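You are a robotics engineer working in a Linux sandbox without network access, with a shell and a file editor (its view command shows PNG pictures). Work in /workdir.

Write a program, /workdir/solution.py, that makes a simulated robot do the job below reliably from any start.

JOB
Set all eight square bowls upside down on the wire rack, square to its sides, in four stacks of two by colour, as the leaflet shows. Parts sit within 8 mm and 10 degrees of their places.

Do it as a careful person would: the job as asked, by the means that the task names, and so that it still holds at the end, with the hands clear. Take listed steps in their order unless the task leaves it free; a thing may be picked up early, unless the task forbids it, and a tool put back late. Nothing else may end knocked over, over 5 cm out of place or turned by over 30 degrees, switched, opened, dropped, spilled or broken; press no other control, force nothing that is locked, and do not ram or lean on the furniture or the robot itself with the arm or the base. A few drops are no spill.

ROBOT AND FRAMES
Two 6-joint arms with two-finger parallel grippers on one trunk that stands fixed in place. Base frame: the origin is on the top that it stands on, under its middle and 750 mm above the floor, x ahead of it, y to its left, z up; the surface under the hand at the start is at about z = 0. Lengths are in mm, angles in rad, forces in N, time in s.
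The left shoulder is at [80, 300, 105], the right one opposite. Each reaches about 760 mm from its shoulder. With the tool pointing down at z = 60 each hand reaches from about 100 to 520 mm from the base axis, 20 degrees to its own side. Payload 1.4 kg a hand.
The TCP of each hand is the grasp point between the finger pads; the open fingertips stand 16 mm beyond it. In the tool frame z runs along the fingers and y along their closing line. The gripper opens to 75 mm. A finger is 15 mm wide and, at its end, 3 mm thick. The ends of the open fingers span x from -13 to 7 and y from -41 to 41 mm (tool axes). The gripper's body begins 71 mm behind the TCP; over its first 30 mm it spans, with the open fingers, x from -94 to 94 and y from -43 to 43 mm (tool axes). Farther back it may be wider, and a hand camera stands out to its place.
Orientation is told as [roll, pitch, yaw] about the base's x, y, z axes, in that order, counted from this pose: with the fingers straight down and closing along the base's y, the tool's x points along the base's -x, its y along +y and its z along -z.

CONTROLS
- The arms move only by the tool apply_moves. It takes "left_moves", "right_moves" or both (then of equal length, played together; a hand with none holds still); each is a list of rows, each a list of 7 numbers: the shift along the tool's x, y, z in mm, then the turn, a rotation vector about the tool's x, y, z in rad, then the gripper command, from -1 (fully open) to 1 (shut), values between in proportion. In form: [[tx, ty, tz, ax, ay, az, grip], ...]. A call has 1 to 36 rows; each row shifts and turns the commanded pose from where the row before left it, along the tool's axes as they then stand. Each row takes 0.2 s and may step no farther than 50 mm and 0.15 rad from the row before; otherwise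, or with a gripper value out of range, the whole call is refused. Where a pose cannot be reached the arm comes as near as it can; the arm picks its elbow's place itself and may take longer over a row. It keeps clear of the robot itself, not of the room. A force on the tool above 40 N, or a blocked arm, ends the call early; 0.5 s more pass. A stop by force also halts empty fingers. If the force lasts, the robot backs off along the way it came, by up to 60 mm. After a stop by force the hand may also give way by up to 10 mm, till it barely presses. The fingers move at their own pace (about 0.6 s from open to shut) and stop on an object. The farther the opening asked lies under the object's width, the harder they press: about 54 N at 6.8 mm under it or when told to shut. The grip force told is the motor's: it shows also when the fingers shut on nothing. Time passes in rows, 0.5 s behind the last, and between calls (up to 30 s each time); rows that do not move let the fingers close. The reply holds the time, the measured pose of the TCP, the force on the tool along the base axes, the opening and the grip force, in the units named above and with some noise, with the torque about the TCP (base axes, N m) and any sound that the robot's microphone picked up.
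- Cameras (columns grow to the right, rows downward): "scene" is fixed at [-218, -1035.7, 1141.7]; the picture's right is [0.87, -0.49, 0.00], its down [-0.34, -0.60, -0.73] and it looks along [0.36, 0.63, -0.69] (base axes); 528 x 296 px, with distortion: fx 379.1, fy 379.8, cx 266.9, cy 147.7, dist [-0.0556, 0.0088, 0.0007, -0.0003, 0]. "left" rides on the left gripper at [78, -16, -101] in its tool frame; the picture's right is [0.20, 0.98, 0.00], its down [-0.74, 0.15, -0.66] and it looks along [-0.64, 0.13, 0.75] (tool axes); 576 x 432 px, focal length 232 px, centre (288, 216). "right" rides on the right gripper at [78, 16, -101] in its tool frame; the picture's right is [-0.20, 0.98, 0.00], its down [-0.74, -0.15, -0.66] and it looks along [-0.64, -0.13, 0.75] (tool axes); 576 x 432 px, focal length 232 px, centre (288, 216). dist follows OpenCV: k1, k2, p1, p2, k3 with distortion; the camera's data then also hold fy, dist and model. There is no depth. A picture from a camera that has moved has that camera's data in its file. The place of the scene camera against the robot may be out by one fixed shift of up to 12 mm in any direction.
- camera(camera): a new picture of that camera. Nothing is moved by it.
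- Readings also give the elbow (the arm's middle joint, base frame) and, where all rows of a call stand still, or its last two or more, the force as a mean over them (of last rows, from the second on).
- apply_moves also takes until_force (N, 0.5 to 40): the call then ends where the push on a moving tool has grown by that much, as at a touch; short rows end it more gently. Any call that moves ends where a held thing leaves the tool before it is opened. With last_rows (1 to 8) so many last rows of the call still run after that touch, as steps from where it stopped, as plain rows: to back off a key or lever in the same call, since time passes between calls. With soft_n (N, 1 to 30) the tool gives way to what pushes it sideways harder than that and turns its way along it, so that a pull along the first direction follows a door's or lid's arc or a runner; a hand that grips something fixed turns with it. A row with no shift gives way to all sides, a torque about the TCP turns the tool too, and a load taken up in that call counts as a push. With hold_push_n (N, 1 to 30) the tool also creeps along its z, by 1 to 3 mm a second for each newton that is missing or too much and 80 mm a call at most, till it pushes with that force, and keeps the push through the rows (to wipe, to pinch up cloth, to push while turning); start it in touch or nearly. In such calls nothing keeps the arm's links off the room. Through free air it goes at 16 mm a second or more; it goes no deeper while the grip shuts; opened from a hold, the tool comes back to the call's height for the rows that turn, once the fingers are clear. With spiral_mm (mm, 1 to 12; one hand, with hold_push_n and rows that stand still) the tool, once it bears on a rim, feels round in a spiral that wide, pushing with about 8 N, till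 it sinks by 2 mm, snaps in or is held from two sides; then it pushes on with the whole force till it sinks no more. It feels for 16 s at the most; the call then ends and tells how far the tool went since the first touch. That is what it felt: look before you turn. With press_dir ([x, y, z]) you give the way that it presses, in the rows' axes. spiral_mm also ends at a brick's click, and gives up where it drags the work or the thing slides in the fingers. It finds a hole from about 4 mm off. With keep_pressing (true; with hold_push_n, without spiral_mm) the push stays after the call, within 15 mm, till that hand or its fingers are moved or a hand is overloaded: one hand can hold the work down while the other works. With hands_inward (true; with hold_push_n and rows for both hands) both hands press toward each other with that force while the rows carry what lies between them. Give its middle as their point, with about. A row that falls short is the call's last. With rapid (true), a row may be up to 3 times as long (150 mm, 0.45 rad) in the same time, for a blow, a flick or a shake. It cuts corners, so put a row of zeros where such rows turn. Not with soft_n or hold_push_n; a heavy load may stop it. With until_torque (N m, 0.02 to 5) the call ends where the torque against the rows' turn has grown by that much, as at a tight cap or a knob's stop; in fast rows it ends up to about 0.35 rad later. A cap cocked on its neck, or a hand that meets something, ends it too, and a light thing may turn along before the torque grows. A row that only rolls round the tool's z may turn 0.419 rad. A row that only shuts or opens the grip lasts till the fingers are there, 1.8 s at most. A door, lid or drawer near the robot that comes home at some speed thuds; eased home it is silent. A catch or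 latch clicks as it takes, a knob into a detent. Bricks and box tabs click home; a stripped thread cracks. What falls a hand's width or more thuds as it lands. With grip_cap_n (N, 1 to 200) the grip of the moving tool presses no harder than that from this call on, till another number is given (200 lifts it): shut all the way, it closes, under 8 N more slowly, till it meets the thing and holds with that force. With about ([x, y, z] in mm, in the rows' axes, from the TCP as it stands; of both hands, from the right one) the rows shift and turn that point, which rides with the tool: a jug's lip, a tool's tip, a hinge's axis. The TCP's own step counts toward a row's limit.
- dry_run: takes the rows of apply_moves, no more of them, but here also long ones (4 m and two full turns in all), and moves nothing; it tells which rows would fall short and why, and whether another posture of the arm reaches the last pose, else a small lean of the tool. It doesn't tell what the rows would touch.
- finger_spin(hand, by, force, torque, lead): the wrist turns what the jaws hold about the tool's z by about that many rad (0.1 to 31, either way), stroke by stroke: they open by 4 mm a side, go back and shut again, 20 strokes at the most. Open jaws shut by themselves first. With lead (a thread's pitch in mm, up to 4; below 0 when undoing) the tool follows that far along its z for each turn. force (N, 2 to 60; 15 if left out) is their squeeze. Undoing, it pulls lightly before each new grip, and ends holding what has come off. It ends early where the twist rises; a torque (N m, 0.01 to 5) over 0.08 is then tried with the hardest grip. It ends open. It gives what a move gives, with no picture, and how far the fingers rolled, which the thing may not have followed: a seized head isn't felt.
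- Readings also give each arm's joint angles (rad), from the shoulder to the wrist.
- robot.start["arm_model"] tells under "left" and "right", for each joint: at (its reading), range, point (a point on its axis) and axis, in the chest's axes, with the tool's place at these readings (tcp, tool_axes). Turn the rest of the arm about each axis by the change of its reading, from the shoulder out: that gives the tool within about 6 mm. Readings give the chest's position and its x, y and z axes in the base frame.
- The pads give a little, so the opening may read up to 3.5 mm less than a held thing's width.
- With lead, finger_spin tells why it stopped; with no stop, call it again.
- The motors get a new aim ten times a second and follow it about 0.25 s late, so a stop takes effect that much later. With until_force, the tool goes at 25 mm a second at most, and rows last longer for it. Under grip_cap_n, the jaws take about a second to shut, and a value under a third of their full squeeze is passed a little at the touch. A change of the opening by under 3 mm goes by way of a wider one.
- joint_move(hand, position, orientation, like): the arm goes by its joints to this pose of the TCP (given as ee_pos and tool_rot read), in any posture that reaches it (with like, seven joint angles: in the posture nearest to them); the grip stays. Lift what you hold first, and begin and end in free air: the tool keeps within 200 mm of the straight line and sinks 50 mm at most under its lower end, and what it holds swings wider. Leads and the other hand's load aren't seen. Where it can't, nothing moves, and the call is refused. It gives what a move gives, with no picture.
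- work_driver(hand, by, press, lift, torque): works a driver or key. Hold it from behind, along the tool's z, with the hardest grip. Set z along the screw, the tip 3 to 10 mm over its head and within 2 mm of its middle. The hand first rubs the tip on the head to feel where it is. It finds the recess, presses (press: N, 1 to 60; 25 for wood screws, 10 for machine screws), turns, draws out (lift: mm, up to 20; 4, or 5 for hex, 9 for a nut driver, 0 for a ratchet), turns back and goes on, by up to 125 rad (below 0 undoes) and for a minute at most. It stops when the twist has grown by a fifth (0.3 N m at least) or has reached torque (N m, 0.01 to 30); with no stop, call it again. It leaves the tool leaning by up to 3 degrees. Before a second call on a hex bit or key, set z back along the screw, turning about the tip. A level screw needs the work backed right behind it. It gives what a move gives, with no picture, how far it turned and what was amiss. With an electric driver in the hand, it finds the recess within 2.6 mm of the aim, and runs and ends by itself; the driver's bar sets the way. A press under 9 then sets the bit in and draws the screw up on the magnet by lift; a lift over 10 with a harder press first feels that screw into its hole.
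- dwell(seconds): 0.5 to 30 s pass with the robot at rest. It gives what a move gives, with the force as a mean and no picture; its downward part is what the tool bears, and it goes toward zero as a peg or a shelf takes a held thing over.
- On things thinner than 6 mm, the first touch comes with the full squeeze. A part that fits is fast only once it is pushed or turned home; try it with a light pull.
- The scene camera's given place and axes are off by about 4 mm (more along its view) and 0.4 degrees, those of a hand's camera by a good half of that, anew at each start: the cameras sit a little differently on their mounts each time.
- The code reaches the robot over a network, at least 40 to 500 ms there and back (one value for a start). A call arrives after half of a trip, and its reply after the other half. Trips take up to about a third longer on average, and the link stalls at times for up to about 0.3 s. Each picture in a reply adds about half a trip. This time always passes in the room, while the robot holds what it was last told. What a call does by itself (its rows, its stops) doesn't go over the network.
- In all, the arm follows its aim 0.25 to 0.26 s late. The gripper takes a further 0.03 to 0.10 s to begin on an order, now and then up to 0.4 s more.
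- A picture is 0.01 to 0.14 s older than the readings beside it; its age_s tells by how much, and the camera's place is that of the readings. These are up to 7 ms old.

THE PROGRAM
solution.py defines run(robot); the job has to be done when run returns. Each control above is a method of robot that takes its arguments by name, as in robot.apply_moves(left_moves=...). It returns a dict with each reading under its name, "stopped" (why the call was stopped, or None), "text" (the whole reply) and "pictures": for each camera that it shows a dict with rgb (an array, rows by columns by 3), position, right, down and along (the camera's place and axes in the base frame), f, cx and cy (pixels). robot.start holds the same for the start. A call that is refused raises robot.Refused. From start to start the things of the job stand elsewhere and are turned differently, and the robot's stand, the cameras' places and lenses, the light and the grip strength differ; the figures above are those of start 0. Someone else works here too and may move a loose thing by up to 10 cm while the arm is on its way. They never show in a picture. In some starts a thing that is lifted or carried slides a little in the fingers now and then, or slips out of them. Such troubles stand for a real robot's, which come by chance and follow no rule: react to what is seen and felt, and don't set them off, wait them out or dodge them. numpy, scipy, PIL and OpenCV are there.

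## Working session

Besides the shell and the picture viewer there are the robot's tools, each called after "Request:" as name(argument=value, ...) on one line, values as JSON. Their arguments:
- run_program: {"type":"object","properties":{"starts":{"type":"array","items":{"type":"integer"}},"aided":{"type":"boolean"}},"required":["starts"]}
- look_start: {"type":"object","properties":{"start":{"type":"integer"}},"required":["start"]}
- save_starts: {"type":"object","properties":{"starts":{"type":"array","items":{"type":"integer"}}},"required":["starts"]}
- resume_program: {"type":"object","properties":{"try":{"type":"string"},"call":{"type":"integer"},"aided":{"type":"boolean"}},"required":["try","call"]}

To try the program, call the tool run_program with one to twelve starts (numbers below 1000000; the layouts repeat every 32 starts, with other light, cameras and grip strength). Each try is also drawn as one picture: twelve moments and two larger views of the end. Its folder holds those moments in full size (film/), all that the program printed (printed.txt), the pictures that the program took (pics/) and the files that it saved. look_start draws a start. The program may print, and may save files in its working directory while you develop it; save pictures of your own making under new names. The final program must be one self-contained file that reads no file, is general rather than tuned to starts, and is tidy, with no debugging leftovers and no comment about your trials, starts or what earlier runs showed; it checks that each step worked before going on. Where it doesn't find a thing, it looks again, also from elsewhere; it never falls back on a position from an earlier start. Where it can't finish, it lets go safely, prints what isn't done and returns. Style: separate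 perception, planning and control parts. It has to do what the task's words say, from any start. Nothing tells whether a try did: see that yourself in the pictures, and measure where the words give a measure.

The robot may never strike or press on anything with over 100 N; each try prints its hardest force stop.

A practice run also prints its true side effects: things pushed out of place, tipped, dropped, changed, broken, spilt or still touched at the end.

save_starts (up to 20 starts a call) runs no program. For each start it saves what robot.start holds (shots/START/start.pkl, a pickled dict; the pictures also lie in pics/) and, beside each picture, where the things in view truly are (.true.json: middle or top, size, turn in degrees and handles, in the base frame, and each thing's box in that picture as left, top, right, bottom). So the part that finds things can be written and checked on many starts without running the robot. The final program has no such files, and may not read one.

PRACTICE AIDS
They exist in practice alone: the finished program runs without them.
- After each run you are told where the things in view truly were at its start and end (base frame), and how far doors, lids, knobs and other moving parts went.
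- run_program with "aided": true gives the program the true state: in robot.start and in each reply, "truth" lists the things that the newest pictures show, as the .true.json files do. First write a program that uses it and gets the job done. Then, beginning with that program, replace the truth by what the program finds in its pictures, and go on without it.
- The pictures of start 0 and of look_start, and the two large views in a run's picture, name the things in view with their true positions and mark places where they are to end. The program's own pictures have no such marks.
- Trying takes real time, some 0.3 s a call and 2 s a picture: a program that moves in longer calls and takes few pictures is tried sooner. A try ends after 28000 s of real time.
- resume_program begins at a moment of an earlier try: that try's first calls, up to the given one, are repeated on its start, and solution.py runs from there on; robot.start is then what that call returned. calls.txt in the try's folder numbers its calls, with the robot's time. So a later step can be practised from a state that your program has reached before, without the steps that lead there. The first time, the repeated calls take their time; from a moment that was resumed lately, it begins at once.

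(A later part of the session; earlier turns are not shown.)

```bash
cd /workdir; cat src/c6_world.py src/e1_space.py
```

```text
class World:
    """Where the arms, the rack and the bowls are, as the hands' cameras tell."""

    CAMERA = doubt(1.0, 0.25)
    SLIDE = doubt((5, 1.5, 5), (3, 9, 3))
    LYING = doubt((0, 0, 0.7), (0.7, 0.7, 0))
    NUDGED, SHIFTED, TUMBLED = doubt((2, 2, 0), (0, 0, 3)), doubt((15, 15, 0), (0, 0, 15)), doubt(15, 25)
    TUMBLES = np.array([turn(z=heading) @ turn(y=tilt) @ turn(z=twist) for twist in (0, np.pi / 4)
                        for tilt, count in ((0, 1), (0.7, 5), (1.6, 6), (2.5, 6), (np.pi, 1))
                        for heading in np.arange(count) * 2 * np.pi / count])

    def __init__(self, start):
        self.limbs = {name: Limb(start, name) for name in HANDS}
        self.calibration = Calibration()
        self.rack = None
        self.bowls, self.lost = [], []
        self.glimpses = collections.deque(maxlen=5)
        self.between_hands = shift(*np.mean([limb.tool[:2, 3] for limb in self.limbs.values()], axis=0))

    @property
    def rack_guess(self):
        """Where to look for the rack."""
        return self.between_hands if self.rack is None else self.rack

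    def forget(self, bowl):
        self.bowls.remove(bowl)
        self.lost.append(bowl.middle)

    def other(self, limb):
        return self.limbs[OTHER[limb.name]]

    def held_by(self, limb):
        return next((bowl for bowl in self.bowls if bowl.holder is limb), None)

    def missing(self):
        return [colour for colour in STACKS for _ in range(2 - sum(b.colour == colour for b in self.bowls))]

    def twin(self, bowl):
        return next((other for other in self.bowls if other.colour == bowl.colour and other is not bowl), None)

    def over_deck(self, point, beyond=0.0):
        return self.rack is not None and (np.abs(carry(inverse(self.rack), point)[:2]) < RACK_HALF + beyond).all()

    def on_rack(self, bowl):
        return bowl.holder is None and bowl.middle[2] > DECK and self.over_deck(bowl.middle, 30)

    def covers(self, upper, lower):
        """Whether one bowl lies in or on another."""
        offset = upper.middle - lower.middle
        return upper.holder is None and offset[2] > NESTING / 2 and np.hypot(*offset[:2]) < 30 + 2 * offset[2] < 140

    def nested_under(self, bowl):
        """The bowl's twin, if the two make a stack upside down."""
        twin = self.twin(bowl)
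        if twin is None or bowl.holder or twin.holder or bowl.mouth_up:
            return None
        return twin if np.linalg.norm(carry(bowl.pose, (0, 0, NESTING)) - twin.middle) < 0.7 * NESTING else None

    def expect_rack(self, view):
        """Masks what hides the rack, and gives its expected pose in the camera's frame and the doubt of that."""
        coloured = np.max([view.likeness(colour) for colour in COLOURS], axis=0) > 0.6
        view.hidden = view.arms() | cv2.dilate(coloured.astype(np.uint8), np.ones((5, 5)))
        expected, slopes = self.calibration.expect(view.limb, self.calibration.state)
        return expected, slopes @ self.calibration.doubt @ slopes.T + handed_on(view.doubt, expected)

    def note_rack(self, view, fit):
        """Calibrates on a sighting of the rack; the bowls on it go along with it."""
        calibration = self.calibration
        calibration.update(view.limb, fit.pose, fit.doubt + handed_on(self.CAMERA, fit.pose))
        rack = calibration.rack(calibration.state)
        for bowl in filter(self.on_rack, self.bowls):
            bowl.local = rack @ inverse(self.rack) @ bowl.local
        self.rack = rack
        for limb in self.limbs.values():
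            limb.model = calibration.arm(limb, calibration.state)
        view.pose, view.doubt, view.on_rack = rack @ inverse(fit.pose), self.CAMERA, True

    def sight_rack(self, view, widely=False):
        """Finds the rack where it is expected, or widely round there."""
        if self.rack is None:
            if not widely:
                return False
            self.calibration.move_rack(self.rack_guess)
        expected, known = self.expect_rack(view)
        loose = known + handed_on(doubt(3, 1), expected)
        if widely:
            x, y = lattice(range(-135, 136, 45), range(-135, 136, 45)).T
            yaw = 0.15 * np.resize([-1, 1], len(x)) * (self.rack is not None)
            guesses = inverse(view.pose) @ self.rack_guess @ shift(x, y) @ turn(z=yaw)
            fit = find_rack(view, guesses, loose + doubt((20, 20, 0), (0, 0, 6)), (36, 8))
        else:
            fit = find_rack(view, [expected], loose, (36, 8) if np.trace(known[:3, :3]) > 150 else (14, 6))
        if not fit.matched > RACK_MATCH:
            return False
        if self.rack is None or fit.surprises(expected, known):
            self.calibration.move_rack(view.pose @ fit.pose)
        self.note_rack(view, fit)
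        return True

    def rack_unchanged(self, view):
        """A quick check from close by: whether the rack and the bowls on it show where they are expected."""
        expected, known = self.expect_rack(view)
        fit = fit_rack(view, expected, known, (8,))
        if not fit.matched > RACK_MATCH or fit.surprises(expected, known):
            return False
        for bowl in filter(self.on_rack, self.bowls):
            self.hide_before(view, bowl, [self.nested_under(bowl)])
            pose = inverse(view.pose) @ bowl.pose
            if bowl_share(view, pose) > 0.3 and bowl_share(view, pose, bowl.colour) < 0.65:
                return False
        self.note_rack(view, fit)
        return True

    def hide_before(self, view, bowl, ignoring=()):
        """Masks what stands before a bowl, and bowls of its colour that would blur its outline."""
        distance = np.linalg.norm(view.own(bowl.middle))
        view.hidden = view.arms(distance + 15)
        if bowl.middle[2] < DECK and bowl.holder is None:
            view.hidden |= view.covered([view.own(carry(self.rack, lattice(*bar.T))) for bar in RACK_BARS], 1)
        own = view.covered([view.own(bowl.body)])
        for other in self.bowls:
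            if other is not bowl and other not in ignoring:
                if other.colour == bowl.colour:
                    view.hidden |= cv2.dilate(view.covered([view.own(other.body)]) & ~own, np.ones((3, 3)))
                elif np.linalg.norm(view.own(other.middle)) < distance:
                    view.hidden |= view.covered([view.own(other.body)], 2)

    def fit(self, view, bowl, pose_doubt, ignoring=(), shape=BOWL_SHAPE):
        """Fits a bowl to a picture, starting from where it is taken to be."""
        self.hide_before(view, bowl, ignoring)
        guess = inverse(view.pose) @ (bowl.pose if bowl.support is None else bowl.levelled(bowl.support))
        if bowl.holder is not view.limb:
            pose_doubt = pose_doubt + handed_on(view.doubt, guess)
        return fit_bowl(view, bowl.colour, guess, pose_doubt, shape)

    def note_bowl(self, view, bowl, fit):
        bowl.move_to(view.pose @ fit.pose)
        bowl.doubt, bowl.sightings = fit.doubt + handed_on(self.CAMERA, fit.pose), bowl.sightings + 1

    def lying_at(self, view, colour, pixel, ignoring, or_pair):
        """What best explains a patch of a colour: a bowl flat on the table or the rack, or a stack of two there."""
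        ray, best = view.ray(pixel), (Fit(None, None, 0.0, 0.0), None)
        for support in (0.0, DECK, DECK + NESTING)[:2 + or_pair]:
            distance = (support + BOWL_HEIGHT / 2 - view.pose[2, 3]) / ray[2]
            point = view.pose[:3, 3] + distance * ray
            if not 80 < distance < SIGHT or support and not self.over_deck(point):
                continue
            shape, ways_up = (PAIR_SHAPE, [False]) if support > DECK else (BOWL_SHAPE, [True, False])
            for mouth_up, yaw in itertools.product(ways_up, (0, np.pi / 6, np.pi / 3)):
                bowl = Bowl(colour, resting(*point[:2], support, yaw, mouth_up), support=support)
                fit = self.fit(view, bowl, self.LYING + self.SHIFTED, ignoring, shape)
                if fit.seen > 0.5 and fit.matched > best[0].matched and bowl_share(view, fit.pose, colour) > 0.75:
                    best = fit, support
        return best

    def pair_up(self, bowl, paired):
        """Notes that a bowl's twin lies nested under it, or that it does not."""
        twin = self.twin(bowl)
        if paired:
            if twin is None:
                twin = Bowl(bowl.colour, None)
                self.bowls.append(twin)
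            twin.local, twin.doubt, twin.support = bowl.pose @ shift(z=NESTING), bowl.doubt, None
        elif twin is not None and np.linalg.norm(twin.middle - bowl.middle) < 2 * NESTING:
            self.forget(twin)

    def track(self, view, bowl):
        """Fits a known bowl anew. Tells whether that worked, or None if the picture does not tell."""
        inner = self.nested_under(bowl)
        self.hide_before(view, bowl, [inner])
        guess = inverse(view.pose) @ bowl.pose
        if bowl_share(view, guess) < 0.5:
            return None
        still_there = bowl_share(view, guess, bowl.colour) > 0.8
        known = bowl.doubt if bowl.support is None else self.LYING
        if bowl.holder is not None:
            known = handed_on(self.SLIDE, bowl.local)
        shape, paired = (BOWL_SHAPE, None) if inner is None else (PAIR_SHAPE, True)
        fit = self.fit(view, bowl, known + self.NUDGED, [inner], shape)
        if fit.matched < 0.85:
            fit = max(fit, self.fit(view, bowl, known + self.SHIFTED, [inner], shape), key=lambda f: f.matched)
        if fit.matched < 0.85 and bowl.holder is None:
            rival, support = self.lying_at(view, bowl.colour, view.project(fit.pose[:3, 3]), [bowl, inner],
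                                           inner is not None or self.twin(bowl) is None)
            if rival.matched > max(fit.matched + 0.1, 0.8):
                fit, bowl.support, paired = rival, support, support > DECK
        if fit.seen < 0.3 or fit.matched < 0.7:
            bowl.misses += fit.seen > 0.6 and fit.matched < 0.6
            return None if still_there and bowl.misses < 3 else False
        self.note_bowl(view, bowl, fit)
        bowl.misses = 0
        if paired is not None:
            self.pair_up(bowl, paired)
        return True

    def tumbled_at(self, colour, *glimpses):
        """A bowl in any pose that explains patches in two pictures, if their rays cross."""
        (first, ray), (second, other_ray) = glimpses
        eyes, rays = np.array([first.pose[:3, 3], second.pose[:3, 3]]), np.array([ray, other_ray])
        distances = np.linalg.lstsq(np.c_[ray, -other_ray], eyes[1] - eyes[0], rcond=None)[0]
        points = eyes + distances[:, None] * rays
        if ray @ other_ray > 0.97 or np.linalg.norm(points[0] - points[1]) > 35 \
                or not 80 < distances.min() <= distances.max() < SIGHT or not 0 < points[0, 2] < DECK + 130:
            return None
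        best = 0.75, None
        for tumble in self.TUMBLES:
            bowl, matches = Bowl(colour, shift(*points.mean(axis=0)) @ tumble, self.TUMBLED), []
            for view, slack in ((first, 0), (second, 0.1), (first, 0), (second, 0)):
                fit = self.fit(view, bowl, bowl.doubt + slack * self.TUMBLED)
                if fit.seen < 0.35 or fit.matched < 0.5 or bowl_share(view, fit.pose, colour) < 0.75:
                    break
                self.note_bowl(view, bowl, fit)
                matches.append(fit.matched)
            else:
                best = max(best, (min(matches[2:]), bowl), key=lambda option: option[0])
        return best[1]

    def candidates(self, view, colour):
        """Bowls that would explain the patches of a colour which no known bowl explains."""
        known = view.covered([view.own(bowl.body) for bowl in self.bowls if bowl.colour == colour], 2)
        pixels = find_patches(view, colour, known)
        for pixel in pixels:
            fit, support = self.lying_at(view, colour, pixel, [], self.missing().count(colour) == 2)
            if fit.seen > 0.55 and fit.matched > 0.8:
                bowl = Bowl(colour, None, support=support)
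                self.note_bowl(view, bowl, fit)
                yield bowl
        rays = [ray for ray in map(view.ray, pixels) if ray[2] < -0.25][:2]
        earlier = [(old, ray) for its_colour, old, ray in self.glimpses if its_colour == colour]
        if not any(old is view for old, _ in earlier):
            self.glimpses.extend((colour, view, ray) for ray in rays)
            for ray, glimpse in itertools.product(rays, reversed(earlier)):
                yield self.tumbled_at(colour, glimpse, (view, ray))

    def discover(self, view, colour):
        """Looks for a bowl of that colour that is not yet known, and gives it."""
        for bowl in filter(None, self.candidates(view, colour)):
            if all(np.linalg.norm(bowl.middle - other.middle) > 0.7 * NESTING for other in self.bowls):
                self.bowls.append(bowl)
                if bowl.support == DECK + NESTING:
                    self.pair_up(bowl, True)
                return bowl
        return None

    def come_to_rest(self, bowl):
        """Notes that a bowl lies flat once it was seen so twice."""
        if bowl.holder is None and bowl.support is None and bowl.sightings >= 2:
            for support in (0.0, DECK, DECK + NESTING):
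                distance, angle = apart(bowl.pose, bowl.levelled(support))
                if distance < 4 and angle < 6:
                    bowl.support = support

    def sight_bowls(self, view, target=None):
        """Follows the known bowls, forgets those that are gone and looks for the missing. Gives those it saw."""
        seen = []
        for bowl in sorted(self.bowls, key=lambda b: apart(b.pose, view.pose)[0]):
            out_of_sight = self.on_rack(bowl) and not view.on_rack or apart(bowl.pose, view.pose)[0] > SIGHT
            if bowl is not target and (bowl.holder or out_of_sight) or bowl not in self.bowls \
                    or any(self.covers(upper, bowl) for upper in self.bowls):
                continue
            verdict = self.track(view, bowl)
            if verdict:
                seen.append(bowl)
                self.come_to_rest(bowl)
            elif verdict is not None and bowl.holder is None:
                self.forget(bowl)
        for colour in self.missing():
            if colour in self.missing() and (bowl := self.discover(view, colour)):
                seen.append(bowl)
        return seen
# ----------------------------------------------------------------------------
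# Planning
# ----------------------------------------------------------------------------

WORKSPACE = np.array([(-160, -720), (700, 720)])
TRUNK_RADIUS = 55.0
LEAFLET_LEAN, LEAFLET_HEIGHT = 0.35, 300.0
RESTS = {hand: np.array([(side * swing, -0.35, 1.5, 1.2, 0, 0) for swing in (0, 0.6, 1.2)])
         for hand, side in zip(HANDS, (1, -1))}
BOWL_BALLS = np.c_[lattice((-24, 0, 24), (-24, 0, 24), [3]), [25.0] * 9]


def box_distance(points, low, high):
    beyond = np.maximum(np.asarray(low) - points, points - np.asarray(high))
    return np.linalg.norm(np.maximum(beyond, 0), axis=-1) + np.minimum(beyond.max(axis=-1), 0)


def ball_distance(points, middles, radii):
    squares = (points ** 2).sum(-1)[..., None] - 2 * points @ np.swapaxes(middles, -1, -2) \
        + (middles ** 2).sum(-1)[..., None, :]
    return (np.sqrt(np.maximum(squares, 0)) - radii).min(axis=-1)


def gap_between(balls, others):
    """The least distance between two sets of middles and radii."""
    return (ball_distance(balls[0], *others) - balls[1]).min(axis=-1)


def efforts(poses):
    """The lengths of the steps along tool poses, in rows at an easy pace."""
    distances, angles = apart(poses[..., :-1, :, :], poses[..., 1:, :, :])
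    return np.maximum(distances / 36, angles / 6.3)


def bowl_distance(points, pose):
    """About how far points are from a bowl, taken as solid."""
    x, y, z = np.moveaxis(carry(inverse(pose), points), -1, 0)
    out = np.cbrt(np.abs(x * x * x) + np.abs(y * y * y)) - np.clip(42 + 0.35 * z, 33, 48)
    up = np.abs(z) - BOWL_HEIGHT / 2
    return np.hypot(np.maximum(out, 0), np.maximum(up, 0)) + np.minimum(np.maximum(out, up), 0)


def rack_distance(points, pose):
    """How far points are from the rack, with the room under its deck taken as solid."""
    points = np.abs(carry(inverse(pose), points))
    return np.minimum(box_distance(points, (-999, -999, -999), (*RACK_HALF, RACK_BARS[2, 1, 2])),
                      box_distance(points, RACK_BARS[0, 0] * [1, 1, 0] - [0, 3, 0], RACK_BARS[0, 1]))


def hand_load(limb, opening, load=None):
    """Balls that cover a hand, and a bowl at that pose in it."""
    balls = hand_balls(limb.name, opening)
    return balls if load is None else np.vstack([balls, np.c_[carry(load, BOWL_BALLS[:, :3]), BOWL_BALLS[:, 3]]])


class Space:
    """The room that one arm has. Bowls that it is to ignore are left out; the other arm would stand aside."""

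    def __init__(self, world, limb, on_hand, ignoring=(), floor=0.0):
        self.model, self.on_hand, self.rack = limb.model, on_hand, world.rack
        self.floor = floor if world.rack is not None else RACK_BARS[0, 1, 2]
        bowls = [bowl for bowl in world.bowls if bowl not in ignoring and bowl.holder is not limb]
        self.bowls = [bowl.pose for bowl in bowls if bowl.pose[2, 3] + BOWL_HEIGHT / 2 > floor]
        other = world.other(limb)
        joints = RESTS[other.name][-1] if other in ignoring else other.joints
        middles, radii = other.model.balls(joints, hand_load(other, other.width))
        self.balls = np.vstack([other.model.base - [0, 0, 30], middles]), np.r_[70, radii]
        # The leaflet stands behind the things of the job, so the arms keep to the near side of them.
        far = world.rack_guess[0, 3] + (40 if world.rack is None else RACK_HALF[0])
        self.far = [max([far] + [bowl.pose[0, 3] + 50 for bowl in world.bowls
                                 if bowl.holder is None and side * bowl.pose[1, 3] > 0]) + 15 for side in (1, -1)]

    def distance(self, points):
        """How far points are from the nearest thing above the floor."""
        x, y, z = np.moveaxis(points, -1, 0)
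        behind = np.where(y > 0, *self.far) + LEAFLET_LEAN * np.minimum(z, LEAFLET_HEIGHT) - x
        gaps = [np.maximum(behind, z - LEAFLET_HEIGHT), np.hypot(x, y) - TRUNK_RADIUS,
                -box_distance(points[..., :2], *WORKSPACE), ball_distance(points, *self.balls)]
        gaps += [bowl_distance(points, pose) for pose in self.bowls]
        if self.rack is not None:
            gaps.append(rack_distance(points, self.rack))
        return np.min(gaps, axis=0)

    def room(self, joints):
        """For each posture, the least gap in mm between the arm and anything else."""
        middles, radii = self.model.balls(np.nan_to_num(joints), self.on_hand)
        floor = self.floor * (np.arange(len(radii)) >= 2)
        gap = (np.minimum(self.distance(middles), middles[..., 2] - floor) - radii).min(axis=-1)
        hand, base = middles[..., ARM_BALLS:, :], self.model.base
        for own, radius in ((base - [0, 0, 30], 50), (middles[..., :1, :], 30), (middles[..., 1:2, :], 30)):
            gap = np.minimum(gap, (np.linalg.norm(hand - own, axis=-1) - radii[ARM_BALLS:]).min(axis=-1) - radius)
        wrist = middles[..., ARM_BALLS - 1, :2] - base[:2]
        ahead = wrist[..., 0] * np.cos(joints[..., 0]) + wrist[..., 1] * np.sin(joints[..., 0])
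        return np.nan_to_num(np.minimum(gap, ahead - 55), nan=-100.0)

    def ease(self, tools, least_room=3.0):
        """For rows of tool poses, how easily the arm takes all of them: about 1 at best, under 0 if it cannot."""
        joints = self.model.joints(tools)
        slack = self.model.slack(joints).min(axis=-1)
        room = np.full(slack.shape, -100.0)
        room[slack > 0.05] = self.room(joints[slack > 0.05]).min(axis=-1)
        shares = np.minimum([(slack - 0.05) / 0.2, (room - least_room) / 25], 1.5)
        return np.where(shares.min(axis=0) > 0, 0.8 * np.minimum(shares.min(axis=0), 1) + 0.15 * shares.mean(axis=0), -9)

    def route(self, start, goal, random, margin=35.0):
        """Postures that lead from start to goal with as much room as can be had, and the room that they lack."""
        low, high = self.model.low + 0.06, self.model.high - 0.06
        shares = np.linspace(0, 1, 28)[:, None]
        bows = np.sin(np.pi * shares * [1, 2, 3]) / [1, 2, 3]
        direct = start + shares * (goal - start)
        ends = self.room(np.array([start, goal]))
        wanted = np.minimum(margin, np.minimum(ends[0] + 250 * shares, ends[1] + 250 * (1 - shares)))[:, 0]

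        def judge(bends):
            paths = np.clip(direct + bows @ bends, np.minimum(low, direct), np.maximum(high, direct))
            lack = np.maximum(wanted - self.room(paths), 0)
            length = np.linalg.norm(np.diff(paths, axis=-2) * [3, 3, 2, 1, 1, 0.6], axis=-1).sum(-1)
            return length + 0.02 * (lack ** 2).mean(-1) + 0.1 * lack.max(-1), lack.max(-1), paths

        best, width = np.zeros((3, 6)), np.full((3, 6), 0.4)
        for trial in range(14):
            if (trial == 0 or trial > 3) and judge(best)[1] < 4:
                break
            bends = np.concatenate([best[None], best + width * random.standard_normal((60, 3, 6))])
            elite = bends[np.argsort(judge(bends)[0])[:8]]
            best, width = elite[0], 0.5 * width + 0.45 * elite.std(axis=0)
        _, lack, path = judge(best)
        return path, max(lack, 12 - ends[1])
```

```bash
cd /workdir; cat src/e2_plans.py src/g1_arm.py
```

```text
FAR, CLEAR, NEAR = 70.0, 45.0, 25.0
TIPS = (0.0, 0.12, 0.24, 0.36)


class Grasp:
    """A tool's pose in a bowl's frame, the way back from there, and how far the tool tips on that way."""

    def __init__(self, by_base, tool, back, tip=0.0, flaw=0.0):
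        self.by_base, self.tool, self.back, self.tip = by_base, tool, np.asarray(back, float), tip
        self.flaw = flaw + 0.5 * tip
        self.opening, self.closing = (WIDE_OPEN, 67.0) if by_base else (36.0, 0.0)
        self.held = self.at(3.5 if by_base else 0.0)

    def at(self, gap):
        gap = np.asarray(gap, float)
        return frame(pos=gap[..., None] * self.back) @ self.tool @ turn(y=-self.tip * np.maximum(gap, 0) / FAR)

    @property
    def way(self):
        return self.at([0, NEAR, CLEAR, FAR])

    def holds(self, width):
        return 69 < width < 74.6 if self.by_base else 1.2 < width < 9

    def firm(self, width):
        """The base tapers, so the wider a grip on it, the farther it can slide."""
        return self.holds(width) and (width > 72.6 or not self.by_base)


def as_held(bowl, way=None):
    """The grasp as it is now seen on a held bowl, with its own or another's way back."""
    way = way or bowl.grasp
    return Grasp(bowl.grasp.by_base, inverse(bowl.local), way.back, way.tip)


def wall_grasps():
    """Pinches of a wall just under the rim, with the fingers along its slope."""
    grasps = []
    for quarter, side, slant in itertools.product(QUARTERS, (0, np.pi), (0.1, -0.25, -0.6)):
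        wall = quarter @ shift(0, 44.5, 18) @ turn(x=-0.3)
        tool = wall @ frame(TOOL_DOWN) @ turn(z=side) @ turn(y=slant)
        grasps.append(Grasp(False, tool, wall[:3, 2], flaw=0.04 * side + 0.15 * (slant > 0)))
    return grasps


def base_grasps(slant=0.7, depth=16.5):
    """Grips across the base, with the tips as far up the wall as the open fingers go. The slant gives the reach."""
    tool = shift(z=depth - BOWL_HEIGHT / 2) @ turn(y=-slant) @ shift(-4, 0, -15)
    return [Grasp(True, quarter @ tool, (0, 0, -1), tip) for quarter in QUARTERS for tip in TIPS]


WALL_GRASPS, BASE_GRASPS = wall_grasps(), base_grasps()


class Planner:
    """Chooses what to do next, and the poses to do it in."""

    def __init__(self, world):
        self.world = world
        self.random = np.random.default_rng(0)

    def placer(self, bowl):
        """The arm that reaches this bowl's stack."""
        return self.world.limbs["left" if STACKS[bowl.colour][1] > 0 else "right"]

    def place(self, colour, layer):
        return self.world.rack @ resting(*STACKS[colour], DECK + layer * NESTING, 0.0, False)

    def misfit(self, bowl, layer):
        """How far a bowl is off its place in that layer; up to 1 is well within what the job allows."""
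        place = self.place(bowl.colour, layer)
        step = step_between(place, alike(bowl.pose, place))
        return max(np.linalg.norm(step[:3]) / 5.5, abs(step[2]) / (NESTING / 2), np.linalg.norm(step[3:]) / 0.12)

    def stack(self, colour):
        """The bowls that sit in their places in one stack, from the bottom up."""
        bowls = sorted((b for b in self.world.bowls if b.colour == colour and self.world.on_rack(b)),
                       key=lambda b: b.pose[2, 3])
        stack = []
        for bowl in bowls:
            bowl.placed = self.misfit(bowl, len(stack)) < (1.3 if bowl.placed else 1.0)
            if bowl.placed:
                stack.append(bowl)
        return stack

    def undone(self):
        return [(colour, layer) for colour, layer in ORDER if len(self.stack(colour)) <= layer]

    def due(self):
        """The colour of the leaflet's next step for which there is a bowl."""
        counts = {colour: sum(b.colour == colour for b in self.world.bowls) for colour in STACKS}
        return next((colour for colour, layer in self.undone() if counts[colour] > layer), None)

    def astray(self):
        """The bowls that lie on the rack out of place, the highest first."""
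        bowls = [b for b in self.world.bowls if self.world.on_rack(b) and b not in self.stack(b.colour)]
        return sorted(bowls, key=lambda b: -b.pose[2, 3])

    def is_next(self, bowl):
        return self.due() == bowl.colour and not self.astray()

    def seat(self, bowl):
        """Where a held bowl is to come to rest: on the lower one of its stack, or just clear of its neighbours."""
        stack = self.stack(bowl.colour)
        if stack:
            return shift(z=NESTING) @ stack[-1].levelled(DECK)
        x, y = STACKS[bowl.colour]
        return self.world.rack @ resting(1.035 * x, y, DECK, 0.0, False)

    def route(self, limb, start, goal):
        """Postures that take an arm and its load to a goal, above all that lies on the table."""
        bowl = self.world.held_by(limb)
        space = Space(self.world, limb, hand_load(limb, limb.width, bowl and bowl.local), floor=BOWL_HEIGHT + 5)
        for _ in range(3):
            path, lack = space.route(start, goal, self.random)
            if lack < 18:
                return path
        raise NoWay(f"the {limb.name} arm has no free way")

    def gap_to_other(self, limb, joints, others):
        """For postures of an arm, their distance from the other arm in any of its postures."""
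        other = self.world.other(limb)
        balls = limb.model.balls(joints, hand_load(limb, WIDE_OPEN))
        busy, sizes = other.model.balls(np.atleast_2d(others), hand_load(other, WIDE_OPEN))
        return gap_between(balls, (busy.reshape(-1, 3), np.tile(sizes, len(busy))))

    def rest(self, limb, clear_of):
        """A folded posture, swung aside as far as the other arm's postures call for."""
        rests = RESTS[limb.name]
        return rests[np.argmax(np.minimum(self.gap_to_other(limb, rests, clear_of), 70))]

    def viewpoint(self, limb, target, distance, slope, unlike=(), clear_of=None):
        """A posture in which the camera sees a target from about so far and so steeply, unlike those given."""
        count, random = 5000, self.random
        far = distance * random.uniform(0.85, 1.25, count)
        steep = np.clip(slope + random.uniform(-0.3, 0.3, count), 0, np.pi / 2)
        sights = shift(*target) @ turn(z=random.uniform(-np.pi, np.pi, count)) @ turn(y=np.pi / 2 + steep) \
            @ turn(z=random.uniform(-np.pi, np.pi, count)) @ shift(z=-far)
        joints = limb.model.joints(sights @ turn(x=-0.42) @ inverse(limb.mount))
        keep = limb.model.slack(joints) > 0.12
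        joints, sights, far, steep = joints[keep], sights[keep], far[keep], steep[keep]
        space = Space(self.world, limb, hand_load(limb, WIDE_OPEN), floor=BOWL_HEIGHT + 5)
        room = space.room(joints)
        if clear_of is not None:
            room = np.minimum(room, self.gap_to_other(limb, joints, clear_of) - 70)
        rays = target + np.linspace(0.25, 0.9, 6)[:, None] * (sights[:, None, :3, 3] - target)
        blocked = np.maximum(25 - space.distance(rays).min(axis=-1), 0)
        cost = 3 * np.abs(far / distance - 1) + 3 * np.abs(steep - slope) + 0.03 * blocked \
            + 0.25 * np.abs(joints - limb.joints).max(axis=-1) + 0.05 * np.maximum(45 - room, 0) + 99 * (room < 25)
        if len(unlike):
            cost -= 1.5 * np.minimum(np.linalg.norm(joints[:, None] - np.array(unlike), axis=-1).min(axis=-1), 1.5)
        if not len(cost) or cost.min() > 50:
            raise NoWay(f"the {limb.name} hand finds no place to look from")
        return joints[cost.argmin()]

    def rack_viewpoint(self, limb, unlike=(), clear_of=None):
        return self.viewpoint(limb, carry(self.world.rack_guess, (0, 0, DECK)), 320, 0.87, unlike, clear_of)

    def spots_to_search(self, points):
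        """Spots all over the table and the rack, those near the points first."""
        spots = np.vstack([lattice(np.arange(130, 620, 120), np.arange(-600, 601, 120), [BOWL_HEIGHT / 2]),
                           carry(self.world.rack, lattice((-50, 50), (-90, 90), [DECK + BOWL_HEIGHT / 2]))])
        return spots[np.argsort(np.linalg.norm(spots[:, None] - np.array(points), axis=-1).min(axis=1))]

    def nested(self, pose):
        """The bowls that one at this pose lies in or on so closely that fingers fit round both."""
        return [bowl for bowl in self.world.bowls if apart(bowl.pose, pose)[0] < 2.5 * NESTING]

    def grasp_merits(self, limb, bowl, poses, ignoring=()):
        """The grasps that suit a bowl lying at these poses, and their merits for each pose."""
        grasps = WALL_GRASPS if poses[0, 2, 2] > -0.2 else BASE_GRASPS
        space = Space(self.world, limb, hand_load(limb, grasps[0].opening), [bowl, *self.nested(poses[0]), *ignoring])
        merits = space.ease(poses[:, None, None] @ np.array([grasp.way for grasp in grasps]))
        return grasps, merits - np.array([grasp.flaw for grasp in grasps])

    def picks(self, bowl):
        """The merits of the arms and grasps that could take up a bowl."""
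        placer = self.placer(bowl)
        best = self.world.other(placer) if bowl.mouth_up else placer
        options = {}
        for limb in self.world.limbs.values():
            grasps, merits = self.grasp_merits(limb, bowl, bowl.pose[None], [self.world.other(limb)])
            for grasp, merit in zip(grasps, merits[0]):
                if merit > -1:
                    glare = max((bowl.pose @ grasp.tool @ limb.mount)[0, 2], 0)
                    options[limb, grasp] = merit + 0.6 * (limb is best) - 0.1 * glare - 0.4 * bowl.tried.count(grasp)
        return options

    def pick(self, bowl):
        options = self.picks(bowl)
        return max(options, key=options.get)

    def next_bowl(self):
        """The bowl to take up: one that is astray on the rack, else one that is due, else one in the way of those."""
        world = self.world
        free = [bowl for bowl in world.bowls if not any(world.covers(upper, bowl) for upper in world.bowls)]
        wanted = self.astray() or [b for b in world.bowls if b.colour == self.due() and not world.on_rack(b)]
        merits = {bowl: max(self.picks(bowl).values(), default=-9) for bowl in wanted if bowl in free}
        if max(merits.values(), default=-9) > -9:
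            return max(merits, key=merits.get)
        for bowl in sorted(free, key=lambda b: apart(b.pose, wanted[0].pose)[0]):
            if apart(bowl.pose, wanted[0].pose)[0] < 180 and self.picks(bowl):
                return bowl
        raise Setback(f"neither hand can take the {wanted[0].colour} bowl")

    def can_grip(self, limb, bowl, grasp):
        space = Space(self.world, limb, hand_load(limb, grasp.opening), [bowl])
        return space.ease((bowl.pose @ grasp.way)[None], 0.0)[0] > -1

    def crowding(self, pose, bowl):
        """Whether another bowl lies too near a pose on the table."""
        return any(apart(other.pose, pose)[0] < 112 for other in self.world.bowls if other is not bowl)

    def ways_down(self, limb, grasp, poses):
        """The ways in which a bowl held so could be set down, and their merits for each of these poses."""
        ways = [Grasp(grasp.by_base, grasp.tool, (0, 0, np.sign(poses[0, 2, 2])), tip) for tip in TIPS]
        ignoring = [self.world.other(limb), self.world.held_by(self.world.other(limb)), *self.nested(poses[0])]
        space = Space(self.world, limb, hand_load(limb, grasp.opening), ignoring)
        merits = space.ease(poses[:, None, None] @ np.array([way.way for way in ways]), 0.0)
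        return ways, merits - np.array([way.flaw for way in ways])

    def way_to_seat(self, limb, bowl, grasp):
        """The seat, turned as suits the hand, and the way down to it."""
        seats = self.seat(bowl) @ QUARTERS
        ways, merits = self.ways_down(limb, grasp, seats)
        if merits.max() < -1:
            raise NoWay(f"the {limb.name} hand cannot reach the {bowl.colour} stack")
        seat, way = np.unravel_index(merits.argmax(), merits.shape)
        return seats[seat], ways[way]

    def spot(self, limb, bowl):
        """A free pose on the table, and the way down to it, from where the arm that needs the bowl can take it."""
        placer, mouth_up = self.placer(bowl), not bowl.grasp.by_base
        taker = self.world.other(placer) if mouth_up else placer
        x, y, yaw = self.random.uniform((90, -520, -np.pi), (560, 520, np.pi), (6000, 3)).T
        space = Space(self.world, limb, None, [self.world.other(limb)])
        free = np.minimum(space.distance(np.c_[x, y, 0 * x + 30]), np.hypot(x - limb.model.base[0], y - limb.model.base[1]) - 70)
        poses = resting(x, y, 0.0, yaw, mouth_up)[free > 72]
        free = free[free > 72]
        ways, merits = self.ways_down(limb, as_held(bowl), poses)
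        first = np.minimum(merits.max(axis=1), 0.8) + np.minimum(free, 110) / 80 \
            - np.linalg.norm(poses[:, :3, 3] - taker.model.base, axis=1) / 1500
        chosen = np.argsort(-first)[:120]
        second = self.grasp_merits(taker, bowl, poses[chosen], [self.world.other(taker)])[1].max(axis=1)
        best = chosen[np.argmax(first[chosen] + 1.5 * second)]
        if merits[best].max() < -1:
            raise Setback(f"there is no spot to set the {bowl.colour} bowl down")
        return poses[best], ways[merits[best].argmax()]

    def hand_over(self, giver, bowl):
        """A pose in the air for a pinched bowl, a short way from its seat, and the other hand's grasp on it."""
        taker, random = self.world.other(giver), self.random
        grasps = [grasp for grasp in BASE_GRASPS if not grasp.tip]
        seat, way = self.way_to_seat(taker, bowl, Grasp(True, grasps[0].held, grasps[0].back))
        hovering = taker.model.joints(seat @ way.at(FAR))
        stations = np.array([[*grasp.at([0, FAR]), frame(pos=-CLEAR * bowl.grasp.back) @ grasp.held] for grasp in grasps])
        giving = Space(self.world, giver, hand_load(giver, 20, bowl.local), [taker], BOWL_HEIGHT)
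        taking = Space(self.world, taker, hand_load(taker, WIDE_OPEN), [giver, bowl], BOWL_HEIGHT)
        laden = hand_load(taker, WIDE_OPEN, inverse(way.tool))

        def merits(poses, quarters):
            tools = poses[:, None] @ stations[quarters]
            pinching, reaching = giver.model.joints(poses @ inverse(bowl.local)), taker.model.joints(tools)
            slack = np.minimum(giver.model.slack(pinching), taker.model.slack(reaching).min(axis=-1))
            merit, ok = np.full(len(poses), -99.0), np.flatnonzero(slack > 0.08)[:1000]
            pinching, reaching, place = pinching[ok], reaching[ok], poses[ok, :3, 3]
            transit = np.linspace(reaching[:, 2], hovering, 5, axis=1)
            room = np.minimum(giving.room(pinching), taking.room(reaching).min(axis=-1))
            body = giver.model.balls(pinching, hand_load(giver, bowl.grasp.opening))
            between = gap_between(taker.model.balls(reaching[:, 0], taking.on_hand), body)
            passing = np.min([gap_between(taker.model.balls(transit[:, k], laden), body) for k in (1, 2, 4)], axis=0)
            sight = (tools[ok, 1] @ taker.mount)[:, :3, 2]
            merit[ok] = np.minimum(slack[ok], 0.25) * 4 + np.minimum(room, 35) / 25 + np.minimum(between, 20) / 15 \
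                + np.minimum(passing, 25) / 25 - efforts(taker.model.pose(transit)).sum(axis=-1) / 10 \
                - 0.4 * np.maximum(sight[:, 2], -0.5) - 0.2 * np.maximum(sight[:, 0], 0) - place[:, 2] / 300 \
                - np.maximum(place[:, 0] - self.world.rack[0, 3] + RACK_HALF[0] + 70, 0) / 100 \
                - 20 * ((room < 12) | (between < 4))
            return merit

        count = 40000
        poses = frame(Rotation.random(count, random).as_matrix(),
                      random.uniform((120, -170, 110), (320, 170, 380), (count, 3)))
        quarters = random.integers(4, size=count)
        for width in (1.0, 0.7, 0.5, 0.3, 0.0):
            merit = merits(poses, quarters)
            top = np.resize(np.argsort(-merit)[:15], 600)
            jitter = width * random.standard_normal((600, 6)) * [18, 18, 18, 0.14, 0.14, 0.14]
            jitter[:15] = 0
            poses, quarters = stepped(poses[top], jitter), quarters[top]
        if merit.max() < -10:
            raise NoWay(f"the hands cannot pass the {bowl.colour} bowl between them")
        return poses[0], grasps[quarters[0]]
# ----------------------------------------------------------------------------
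# Control
# ----------------------------------------------------------------------------

SLOW, BRISK = 0.4, 1.5


class Arm:
    """Moves one arm. The command leads the joints by their sag and play, so that they arrive in spite of both."""

    PLAY = np.array([3, 4, 8, 7, 5, 4]) * 1e-3
    SPEEDING_UP = 0.45

    def __init__(self, robot, world, limb):
        self.robot, self.world, self.limb = robot, world, limb
        self.command, self.sag = None, np.zeros(6)
        self.opening = WIDE_OPEN

    def call(self, control, **arguments):
        try:
            reply = getattr(self.robot, control)(**arguments)
        except self.robot.Refused as refusal:
            self.command = None
            raise Setback(f"a move of the {self.limb.name} arm was refused: {refusal}") from None
        for limb in self.world.limbs.values():
            limb.note(reply)
        if reply["stopped"] or "out of reach" in reply["text"]:
            self.command = None
        if reply["stopped"]:
            raise Setback(f"the {self.limb.name} arm was stopped: {reply['stopped']}")

    def take_stock(self):
        """Rows count from the commanded pose. If that is not known, a move to where the hand is sets it."""
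        if self.command is not None:
            return
        joints = self.limb.joints
        pose = self.limb.told.pose(joints)
        rot = pose[:3, :3] @ TOOL_DOWN
        yaw = np.arctan2(rot[1, 0], rot[0, 0])
        rest = turn(z=-yaw)[:3, :3] @ rot
        angles = [np.arctan2(-rest[1, 2], rest[1, 1]), np.arctan2(-rest[2, 0], rest[0, 0]), yaw]
        try:
            self.call("joint_move", hand=self.limb.name, position=pose[:3, 3].tolist(),
                      orientation=[float(angle) for angle in angles], like=self.limb.angles)
        except Setback as setback:
            print(setback)
        self.command = joints

    def play(self, commands):
        """Commands postures one by one, each a row."""
        told = self.limb.told
        commands = np.clip(commands, told.low + 0.005, told.high - 0.005)
        grip = 1 - 2 * self.opening / WIDE_OPEN
        for part in np.array_split(commands, (len(commands) + 35) // 36):
            self.take_stock()
            poses = told.pose(np.vstack([self.command, part]))
            rows = [step.tolist() + [grip] for step in step_between(poses[:-1], poses[1:])]
            self.command = part[-1]
            self.call("apply_moves", **{self.limb.name + "_moves": rows}, rapid=bool(efforts(poses).max() > 1.3))
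            if np.abs(part[-1] - self.limb.joints).max() > 0.15:
                self.command = None
                raise Setback(f"the {self.limb.name} arm did not follow")

    def steer(self, postures):
        """Brings the joints to postures, each a row, and learns how they sag there."""
        self.take_stock()
        commands, heading, idle = [], np.zeros(6), self.command - self.limb.joints
        for posture, change in zip(postures, np.diff(np.vstack([self.limb.joints, postures]), axis=0)):
            heading = np.where(np.abs(change) > 3e-4, np.sign(change), heading)
            commands.append(posture + np.where(heading == 0, idle, self.sag + self.PLAY * heading))
        self.play(commands)
        if self.command is not None:
            sag = np.clip(self.command - self.limb.joints - self.PLAY * heading, -0.03, 0.03)
            self.sag = np.where(heading == 0, self.sag, sag)

    def follow(self, path, paces=BRISK):
        """Moves through postures, to each at its pace, easing in and out."""
        self.take_stock()
        path = np.vstack([self.limb.joints, path])
        fine = np.vstack([np.linspace(a, b, 6, endpoint=False) for a, b in zip(path, path[1:])] + [path[-1]])
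        lengths = efforts(self.limb.told.pose(fine)) + 1e-6
        marks = np.r_[0, np.cumsum(lengths)]
        limits = np.r_[0, np.repeat(np.broadcast_to(paces, len(path) - 1), 6)[:-1], 0]
        speeds = np.sqrt((limits ** 2 + 2 * self.SPEEDING_UP * np.abs(marks[:, None] - marks)).min(axis=1))
        times = np.r_[0, np.cumsum(2 * lengths / (speeds[1:] + speeds[:-1]))]
        ticks = np.linspace(0, times[-1], int(times[-1]) + 2)[1:]
        self.steer(np.array([np.interp(ticks, times, joint) for joint in fine.T]).T)

    def line(self, goals):
        """Postures that take the tool along straight lines."""
        shares = np.linspace(0, 1, 7)[1:, None]
        lines = [stepped(a, shares * step_between(a, b)) for a, b in zip((self.limb.tool, *goals), goals)]
        path = self.limb.model.joints(np.concatenate(lines))
        if np.isnan(path).any() or self.limb.model.slack(path[-1]) < -0.02:
            raise Setback(f"the {self.limb.name} arm cannot reach that far")
        return path

    def glide(self, *goals):
        self.follow(self.line(goals), SLOW)

    def settle(self, goal, within, tries=3):
        """Works the tool up to a pose near by."""
        for _ in range(tries):
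            distance, angle = apart(self.limb.tool, goal)
            if distance > within or angle > within:
                self.steer(self.limb.model.joints(goal)[None])

    def grip(self, opening):
        if opening != self.opening:
            self.take_stock()
            self.opening = opening
            self.play([self.command])
```

```bash
cd /workdir; cat src/g2_job.py
```

```text
class Job:
    """Does the job step by step, each chosen from what is known of the world at that moment."""

    MOST_STEPS = 120

    def __init__(self, robot):
        self.robot = robot
        self.world = World(robot.start)
        self.planner = Planner(self.world)
        self.limbs = list(self.world.limbs.values())
        self.arms = {limb: Arm(robot, self.world, limb) for limb in self.limbs}
        self.grasps, self.ways_out = {}, {}
        self.search_from = [limb.tool[:3, 3] for limb in self.limbs]
        self.inspected = False

    def way_out(self, limb):
        """What is left of the straight way by which a hand leaves a tight place."""
        way = self.ways_out[limb]
        passed = len(way) > 1 and apart(limb.tool, way[-1])[0] < apart(way[0], way[-1])[0]
        return way[1:] if passed else way

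    def back_out(self, limb):
        way = self.way_out(limb)
        del self.ways_out[limb]
        self.arms[limb].glide(*way)

    def travel(self, limb, joints):
        arm = self.arms[limb]
        if limb in self.ways_out:
            leaving = arm.line(self.way_out(limb))
            route = self.planner.route(limb, leaving[-1], joints)
            del self.ways_out[limb]
            arm.follow(np.vstack([leaving, route]), np.repeat([1.5 * SLOW, BRISK], [len(leaving), len(route)]))
        elif np.abs(joints - limb.joints).max() > 0.03:
            arm.follow(self.planner.route(limb, limb.joints, joints))

    def come_near(self, limb, pose, grasp):
        """Goes to where the last, straight stretch to a bowl's pose begins."""
        self.travel(limb, limb.model.joints(pose @ grasp.at(FAR)))
        self.ways_out[limb] = list(pose @ grasp.at([NEAR, FAR]))

    def make_room(self, limb, tools=None):
        """Folds the other arm away, clear of these poses of the tool."""
        other = self.world.other(limb)
        postures = limb.joints if tools is None else np.vstack([limb.joints, limb.model.joints(tools)])
        self.travel(other, self.planner.rest(other, postures))

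    def view(self, limb):
        return HandView(self.robot.camera(camera=limb.name)["pictures"][limb.name], limb, self.world.other(limb))

    def look(self, limb, bowl=None):
        """Takes a picture, and tells whether a bowl was found in it."""
        return bowl in self.world.sight_bowls(self.view(limb), bowl)

    def watch(self, limb, unlike=(), clear_of=None):
        """Finds the rack and what is on it, from another place if the first does not show it."""
        unlike = list(unlike)
        for _ in range(4):
            self.travel(limb, self.planner.rack_viewpoint(limb, unlike, clear_of))
            view = self.view(limb)
            if self.world.sight_rack(view) or self.world.sight_rack(view, widely=True):
                self.world.sight_bowls(view)
                return
            unlike.append(limb.joints)
        raise Setback("the rack is not to be seen")

    def calibrate(self):
        """Lets each hand see the rack in several postures."""
        for limb in self.limbs:
            self.arms[limb].follow(RESTS[limb.name][:1])
        for limb in self.limbs:
            postures = []
            self.make_room(limb)
            for _ in range(4):
                self.watch(limb, unlike=postures)
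                postures.append(limb.joints)

    def inspect(self):
        """Looks at the rack with both hands, the one that is farther ahead first."""
        for limb in sorted(self.limbs, key=lambda limb: -limb.tool[0, 3]):
            self.watch(limb)
        self.inspected = True

    def search(self):
        """Looks the table over, from where the missing bowls are likeliest outward."""
        world, postures = self.world, []
        for _ in range(2):
            spots = self.planner.spots_to_search(self.search_from)
            while len(spots) and world.missing():
                limb = world.limbs["left" if spots[0, 1] > 0 else "right"]
                self.make_room(limb)
                try:
                    self.travel(limb, self.planner.viewpoint(limb, spots[0], 340, 1.05, postures))
                except NoWay:
                    spots = spots[1:]
                    continue
                postures.append(limb.joints)
                view = self.view(limb)
                if spots[0, 2] > DECK:
                    world.sight_rack(view)
                world.sight_bowls(view)
                spots = spots[1:][~view.in_plain_sight(spots[1:])]
        self.search_from = []

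    def approach(self, limb, bowl, grasp):
        """Brings the open fingers round a bowl, looking twice on the way. Gives the bowl's pose."""
        arm, pose = self.arms[limb], bowl.pose
        arm.grip(grasp.opening)
        self.come_near(limb, pose, grasp)
        for gap, leeway in ((NEAR, 16), (0.0, 7)):
            if not self.look(limb, bowl):
                bowl.misses += 1
                if bowl.misses > 2 and bowl.holder is None and bowl in self.world.bowls:
                    self.world.forget(bowl)
                raise Setback(f"the {bowl.colour} bowl is not seen where it was")
            planned, pose = pose, alike(bowl.pose, pose)
            if max(apart(pose, planned)) > leeway:
                raise Setback(f"the {bowl.colour} bowl lies elsewhere than planned")
            self.ways_out[limb][0] = pose @ grasp.at(NEAR)
            arm.glide(pose @ grasp.at(gap))
            if gap or not grasp.by_base:
                arm.settle(pose @ grasp.at(gap), 2.0)
        return pose

    def grip(self, limb, bowl, grasp):
        """Closes the fingers on a bowl; a grip on the base that feels shallow is taken again, deeper."""
        arm = self.arms[limb]
        bowl.tried.append(grasp)
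        pose = self.approach(limb, bowl, grasp)
        self.grasps[limb] = grasp
        for deeper in (2.5, 5.0, None):
            arm.grip(grasp.closing)
            if grasp.firm(limb.width) or not deeper and grasp.holds(limb.width - 2.5):
                bowl.local, bowl.holder, bowl.grasp = inverse(grasp.held), limb, grasp
                bowl.support, bowl.placed, bowl.tried, bowl.misses = None, False, [], 0
                return pose
            arm.grip(grasp.opening)
            if not (grasp.by_base and deeper):
                break
            arm.glide(pose @ grasp.at(-deeper))
        raise Setback(f"the fingers found no hold on the {bowl.colour} bowl")

    def check_hold(self, limb, bowl, view=None):
        """Feels and sees how a bowl sits in the fingers."""
        if not bowl.grasp.holds(limb.width):
            raise Setback(f"the {bowl.colour} bowl has slipped")
        self.world.track(view or self.view(limb), bowl)

    def take(self, bowl):
        """Takes up a bowl that lies on the table or on the rack."""
        limb, grasp = self.planner.pick(bowl)
        self.make_room(limb, bowl.pose @ grasp.way)
        self.inspected = self.inspected and not self.world.on_rack(bowl)
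        self.grip(limb, bowl, grasp)
        self.back_out(limb)
        self.check_hold(limb, bowl)

    def hand_over(self, giver, bowl, pose, grasp):
        """Turns a pinched bowl's base to the other hand, which takes it and draws it off the opened fingers."""
        taker, pinch = self.world.other(giver), bowl.grasp
        self.make_room(giver, pose @ inverse(bowl.local))
        self.travel(giver, giver.model.joints(pose @ inverse(bowl.local)))
        self.check_hold(giver, bowl)
        if not self.planner.can_grip(taker, bowl, grasp):
            bowl.tried.append(grasp)
            raise Setback(f"the {bowl.colour} bowl has slid in the fingers")
        pose = self.grip(taker, bowl, grasp)
        self.ways_out[taker] = [pose @ frame(pos=-CLEAR * pinch.back) @ grasp.held]
        self.arms[giver].grip(pinch.opening)

    def let_go(self, limb, bowl, pose):
        """Opens the fingers on a bowl that is just above that pose, and draws them back."""
        bowl.local, bowl.doubt, bowl.holder, bowl.sightings = pose, doubt(3, 4), None, 0
        self.arms[limb].grip(bowl.grasp.opening)
        self.back_out(limb)

    def set_down(self, limb, bowl):
        """Sets a held bowl on the table, for the hand that needs it."""
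        pose, way = self.planner.spot(limb, bowl)
        self.make_room(limb, pose @ way.way)
        self.come_near(limb, pose, way)
        view = self.view(limb)
        self.check_hold(limb, bowl, view)
        self.world.sight_bowls(view)
        if self.planner.crowding(pose, bowl):
            raise Setback("something is in the way on the table")
        self.arms[limb].glide(*pose @ as_held(bowl, way).at([NEAR, 3.0]))
        self.let_go(limb, bowl, pose)
        bowl.support = 0.0
        self.look(limb, bowl)

    def stack(self, limb, bowl, seat, way):
        """Sets a bowl that is held by its base on its place. That grip is slight, so this is done without delay."""
        arm = self.arms[limb]
        self.inspected = False
        self.come_near(limb, seat, way)
        view = self.view(limb)
        self.check_hold(limb, bowl, view)
        if not self.world.rack_unchanged(view):
            self.watch(self.world.other(limb), clear_of=limb.joints)
        planned, seat, way = seat @ way.tool, alike(self.planner.seat(bowl), seat), as_held(bowl, way)
        if not self.planner.is_next(bowl) or max(apart(planned, seat @ way.tool)) > 16:
            raise Setback(f"the {bowl.colour} bowl or what is on the rack has shifted")
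        self.ways_out[limb][0] = seat @ way.at(NEAR)
        goal = seat @ way.at(9.0 if self.planner.stack(bowl.colour) else 4.0)
        arm.glide(seat @ way.at(CLEAR), goal)
        arm.settle(goal, 2.5, tries=2)
        self.let_go(limb, bowl, seat)
        self.inspect()

    def pass_on(self, bowl):
        """Takes a held bowl to its place if it can go there now, else to the table."""
        planner, placer = self.planner, self.planner.placer(bowl)
        if planner.is_next(bowl) and bowl.grasp.by_base == (bowl.holder is placer) and len(bowl.tried) < 3:
            try:
                if bowl.holder is not placer:
                    self.hand_over(bowl.holder, bowl, *planner.hand_over(bowl.holder, bowl))
                return self.stack(placer, bowl, *planner.way_to_seat(placer, bowl, as_held(bowl)))
            except NoWay as setback:
                print(setback)
                self.recover()
        return self.set_down(bowl.holder, bowl)

    def step(self):
        """Does what is next; tells whether there was anything."""
        world, planner = self.world, self.planner
        held = [bowl for bowl in world.bowls if bowl.holder is not None]
        self.search_from += world.lost
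        world.lost = []
        if held:
            self.pass_on(held[0])
        elif not self.inspected:
            self.inspect()
        elif world.missing() and self.search_from:
            self.search()
        elif planner.astray() or planner.due():
            self.take(planner.next_bowl())
        else:
            return False
        return True

    def recover(self):
        """After a setback: notes what has dropped, and gets the hands out of tight places."""
        for limb, grasp in self.grasps.items():
            bowl = self.world.held_by(limb)
            if bowl is not None and not grasp.holds(limb.width):
                print(f"the {bowl.colour} bowl has left the fingers")
                self.world.forget(bowl)
                self.inspected = False
            if self.world.held_by(limb) is None:
                self.arms[limb].grip(grasp.opening)
        for limb in list(self.ways_out):
            self.back_out(limb)

    def attempt(self, action):
        """Does something and recovers if it fails; gives its result, or True after a setback."""
        try:
            return action()
        except Setback as setback:
            print(setback)
        for _ in range(3):
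            try:
                self.recover()
                break
            except Setback as setback:
                print(setback)
        return True

    def finish(self):
        for bowl in self.world.bowls:
            if bowl.holder is not None:
                self.attempt(lambda: self.set_down(bowl.holder, bowl))
        for limb in self.limbs:
            self.attempt(lambda: self.make_room(limb))
        undone = ORDER if self.world.rack is None else self.planner.undone()
        for colour, layer in undone:
            print(f"not done: the {('lower', 'upper')[layer]} {colour} bowl is not in its place")
        if not undone:
            print("all eight bowls are in their places")

    def run(self):
        for _ in range(3):
            if not self.attempt(self.calibrate):
                self.inspected = True
                break
        for _ in range(self.MOST_STEPS):
            if self.world.rack is None or not self.attempt(self.step):
                break
        self.finish()


def run(robot):
    Job(robot).run()
```

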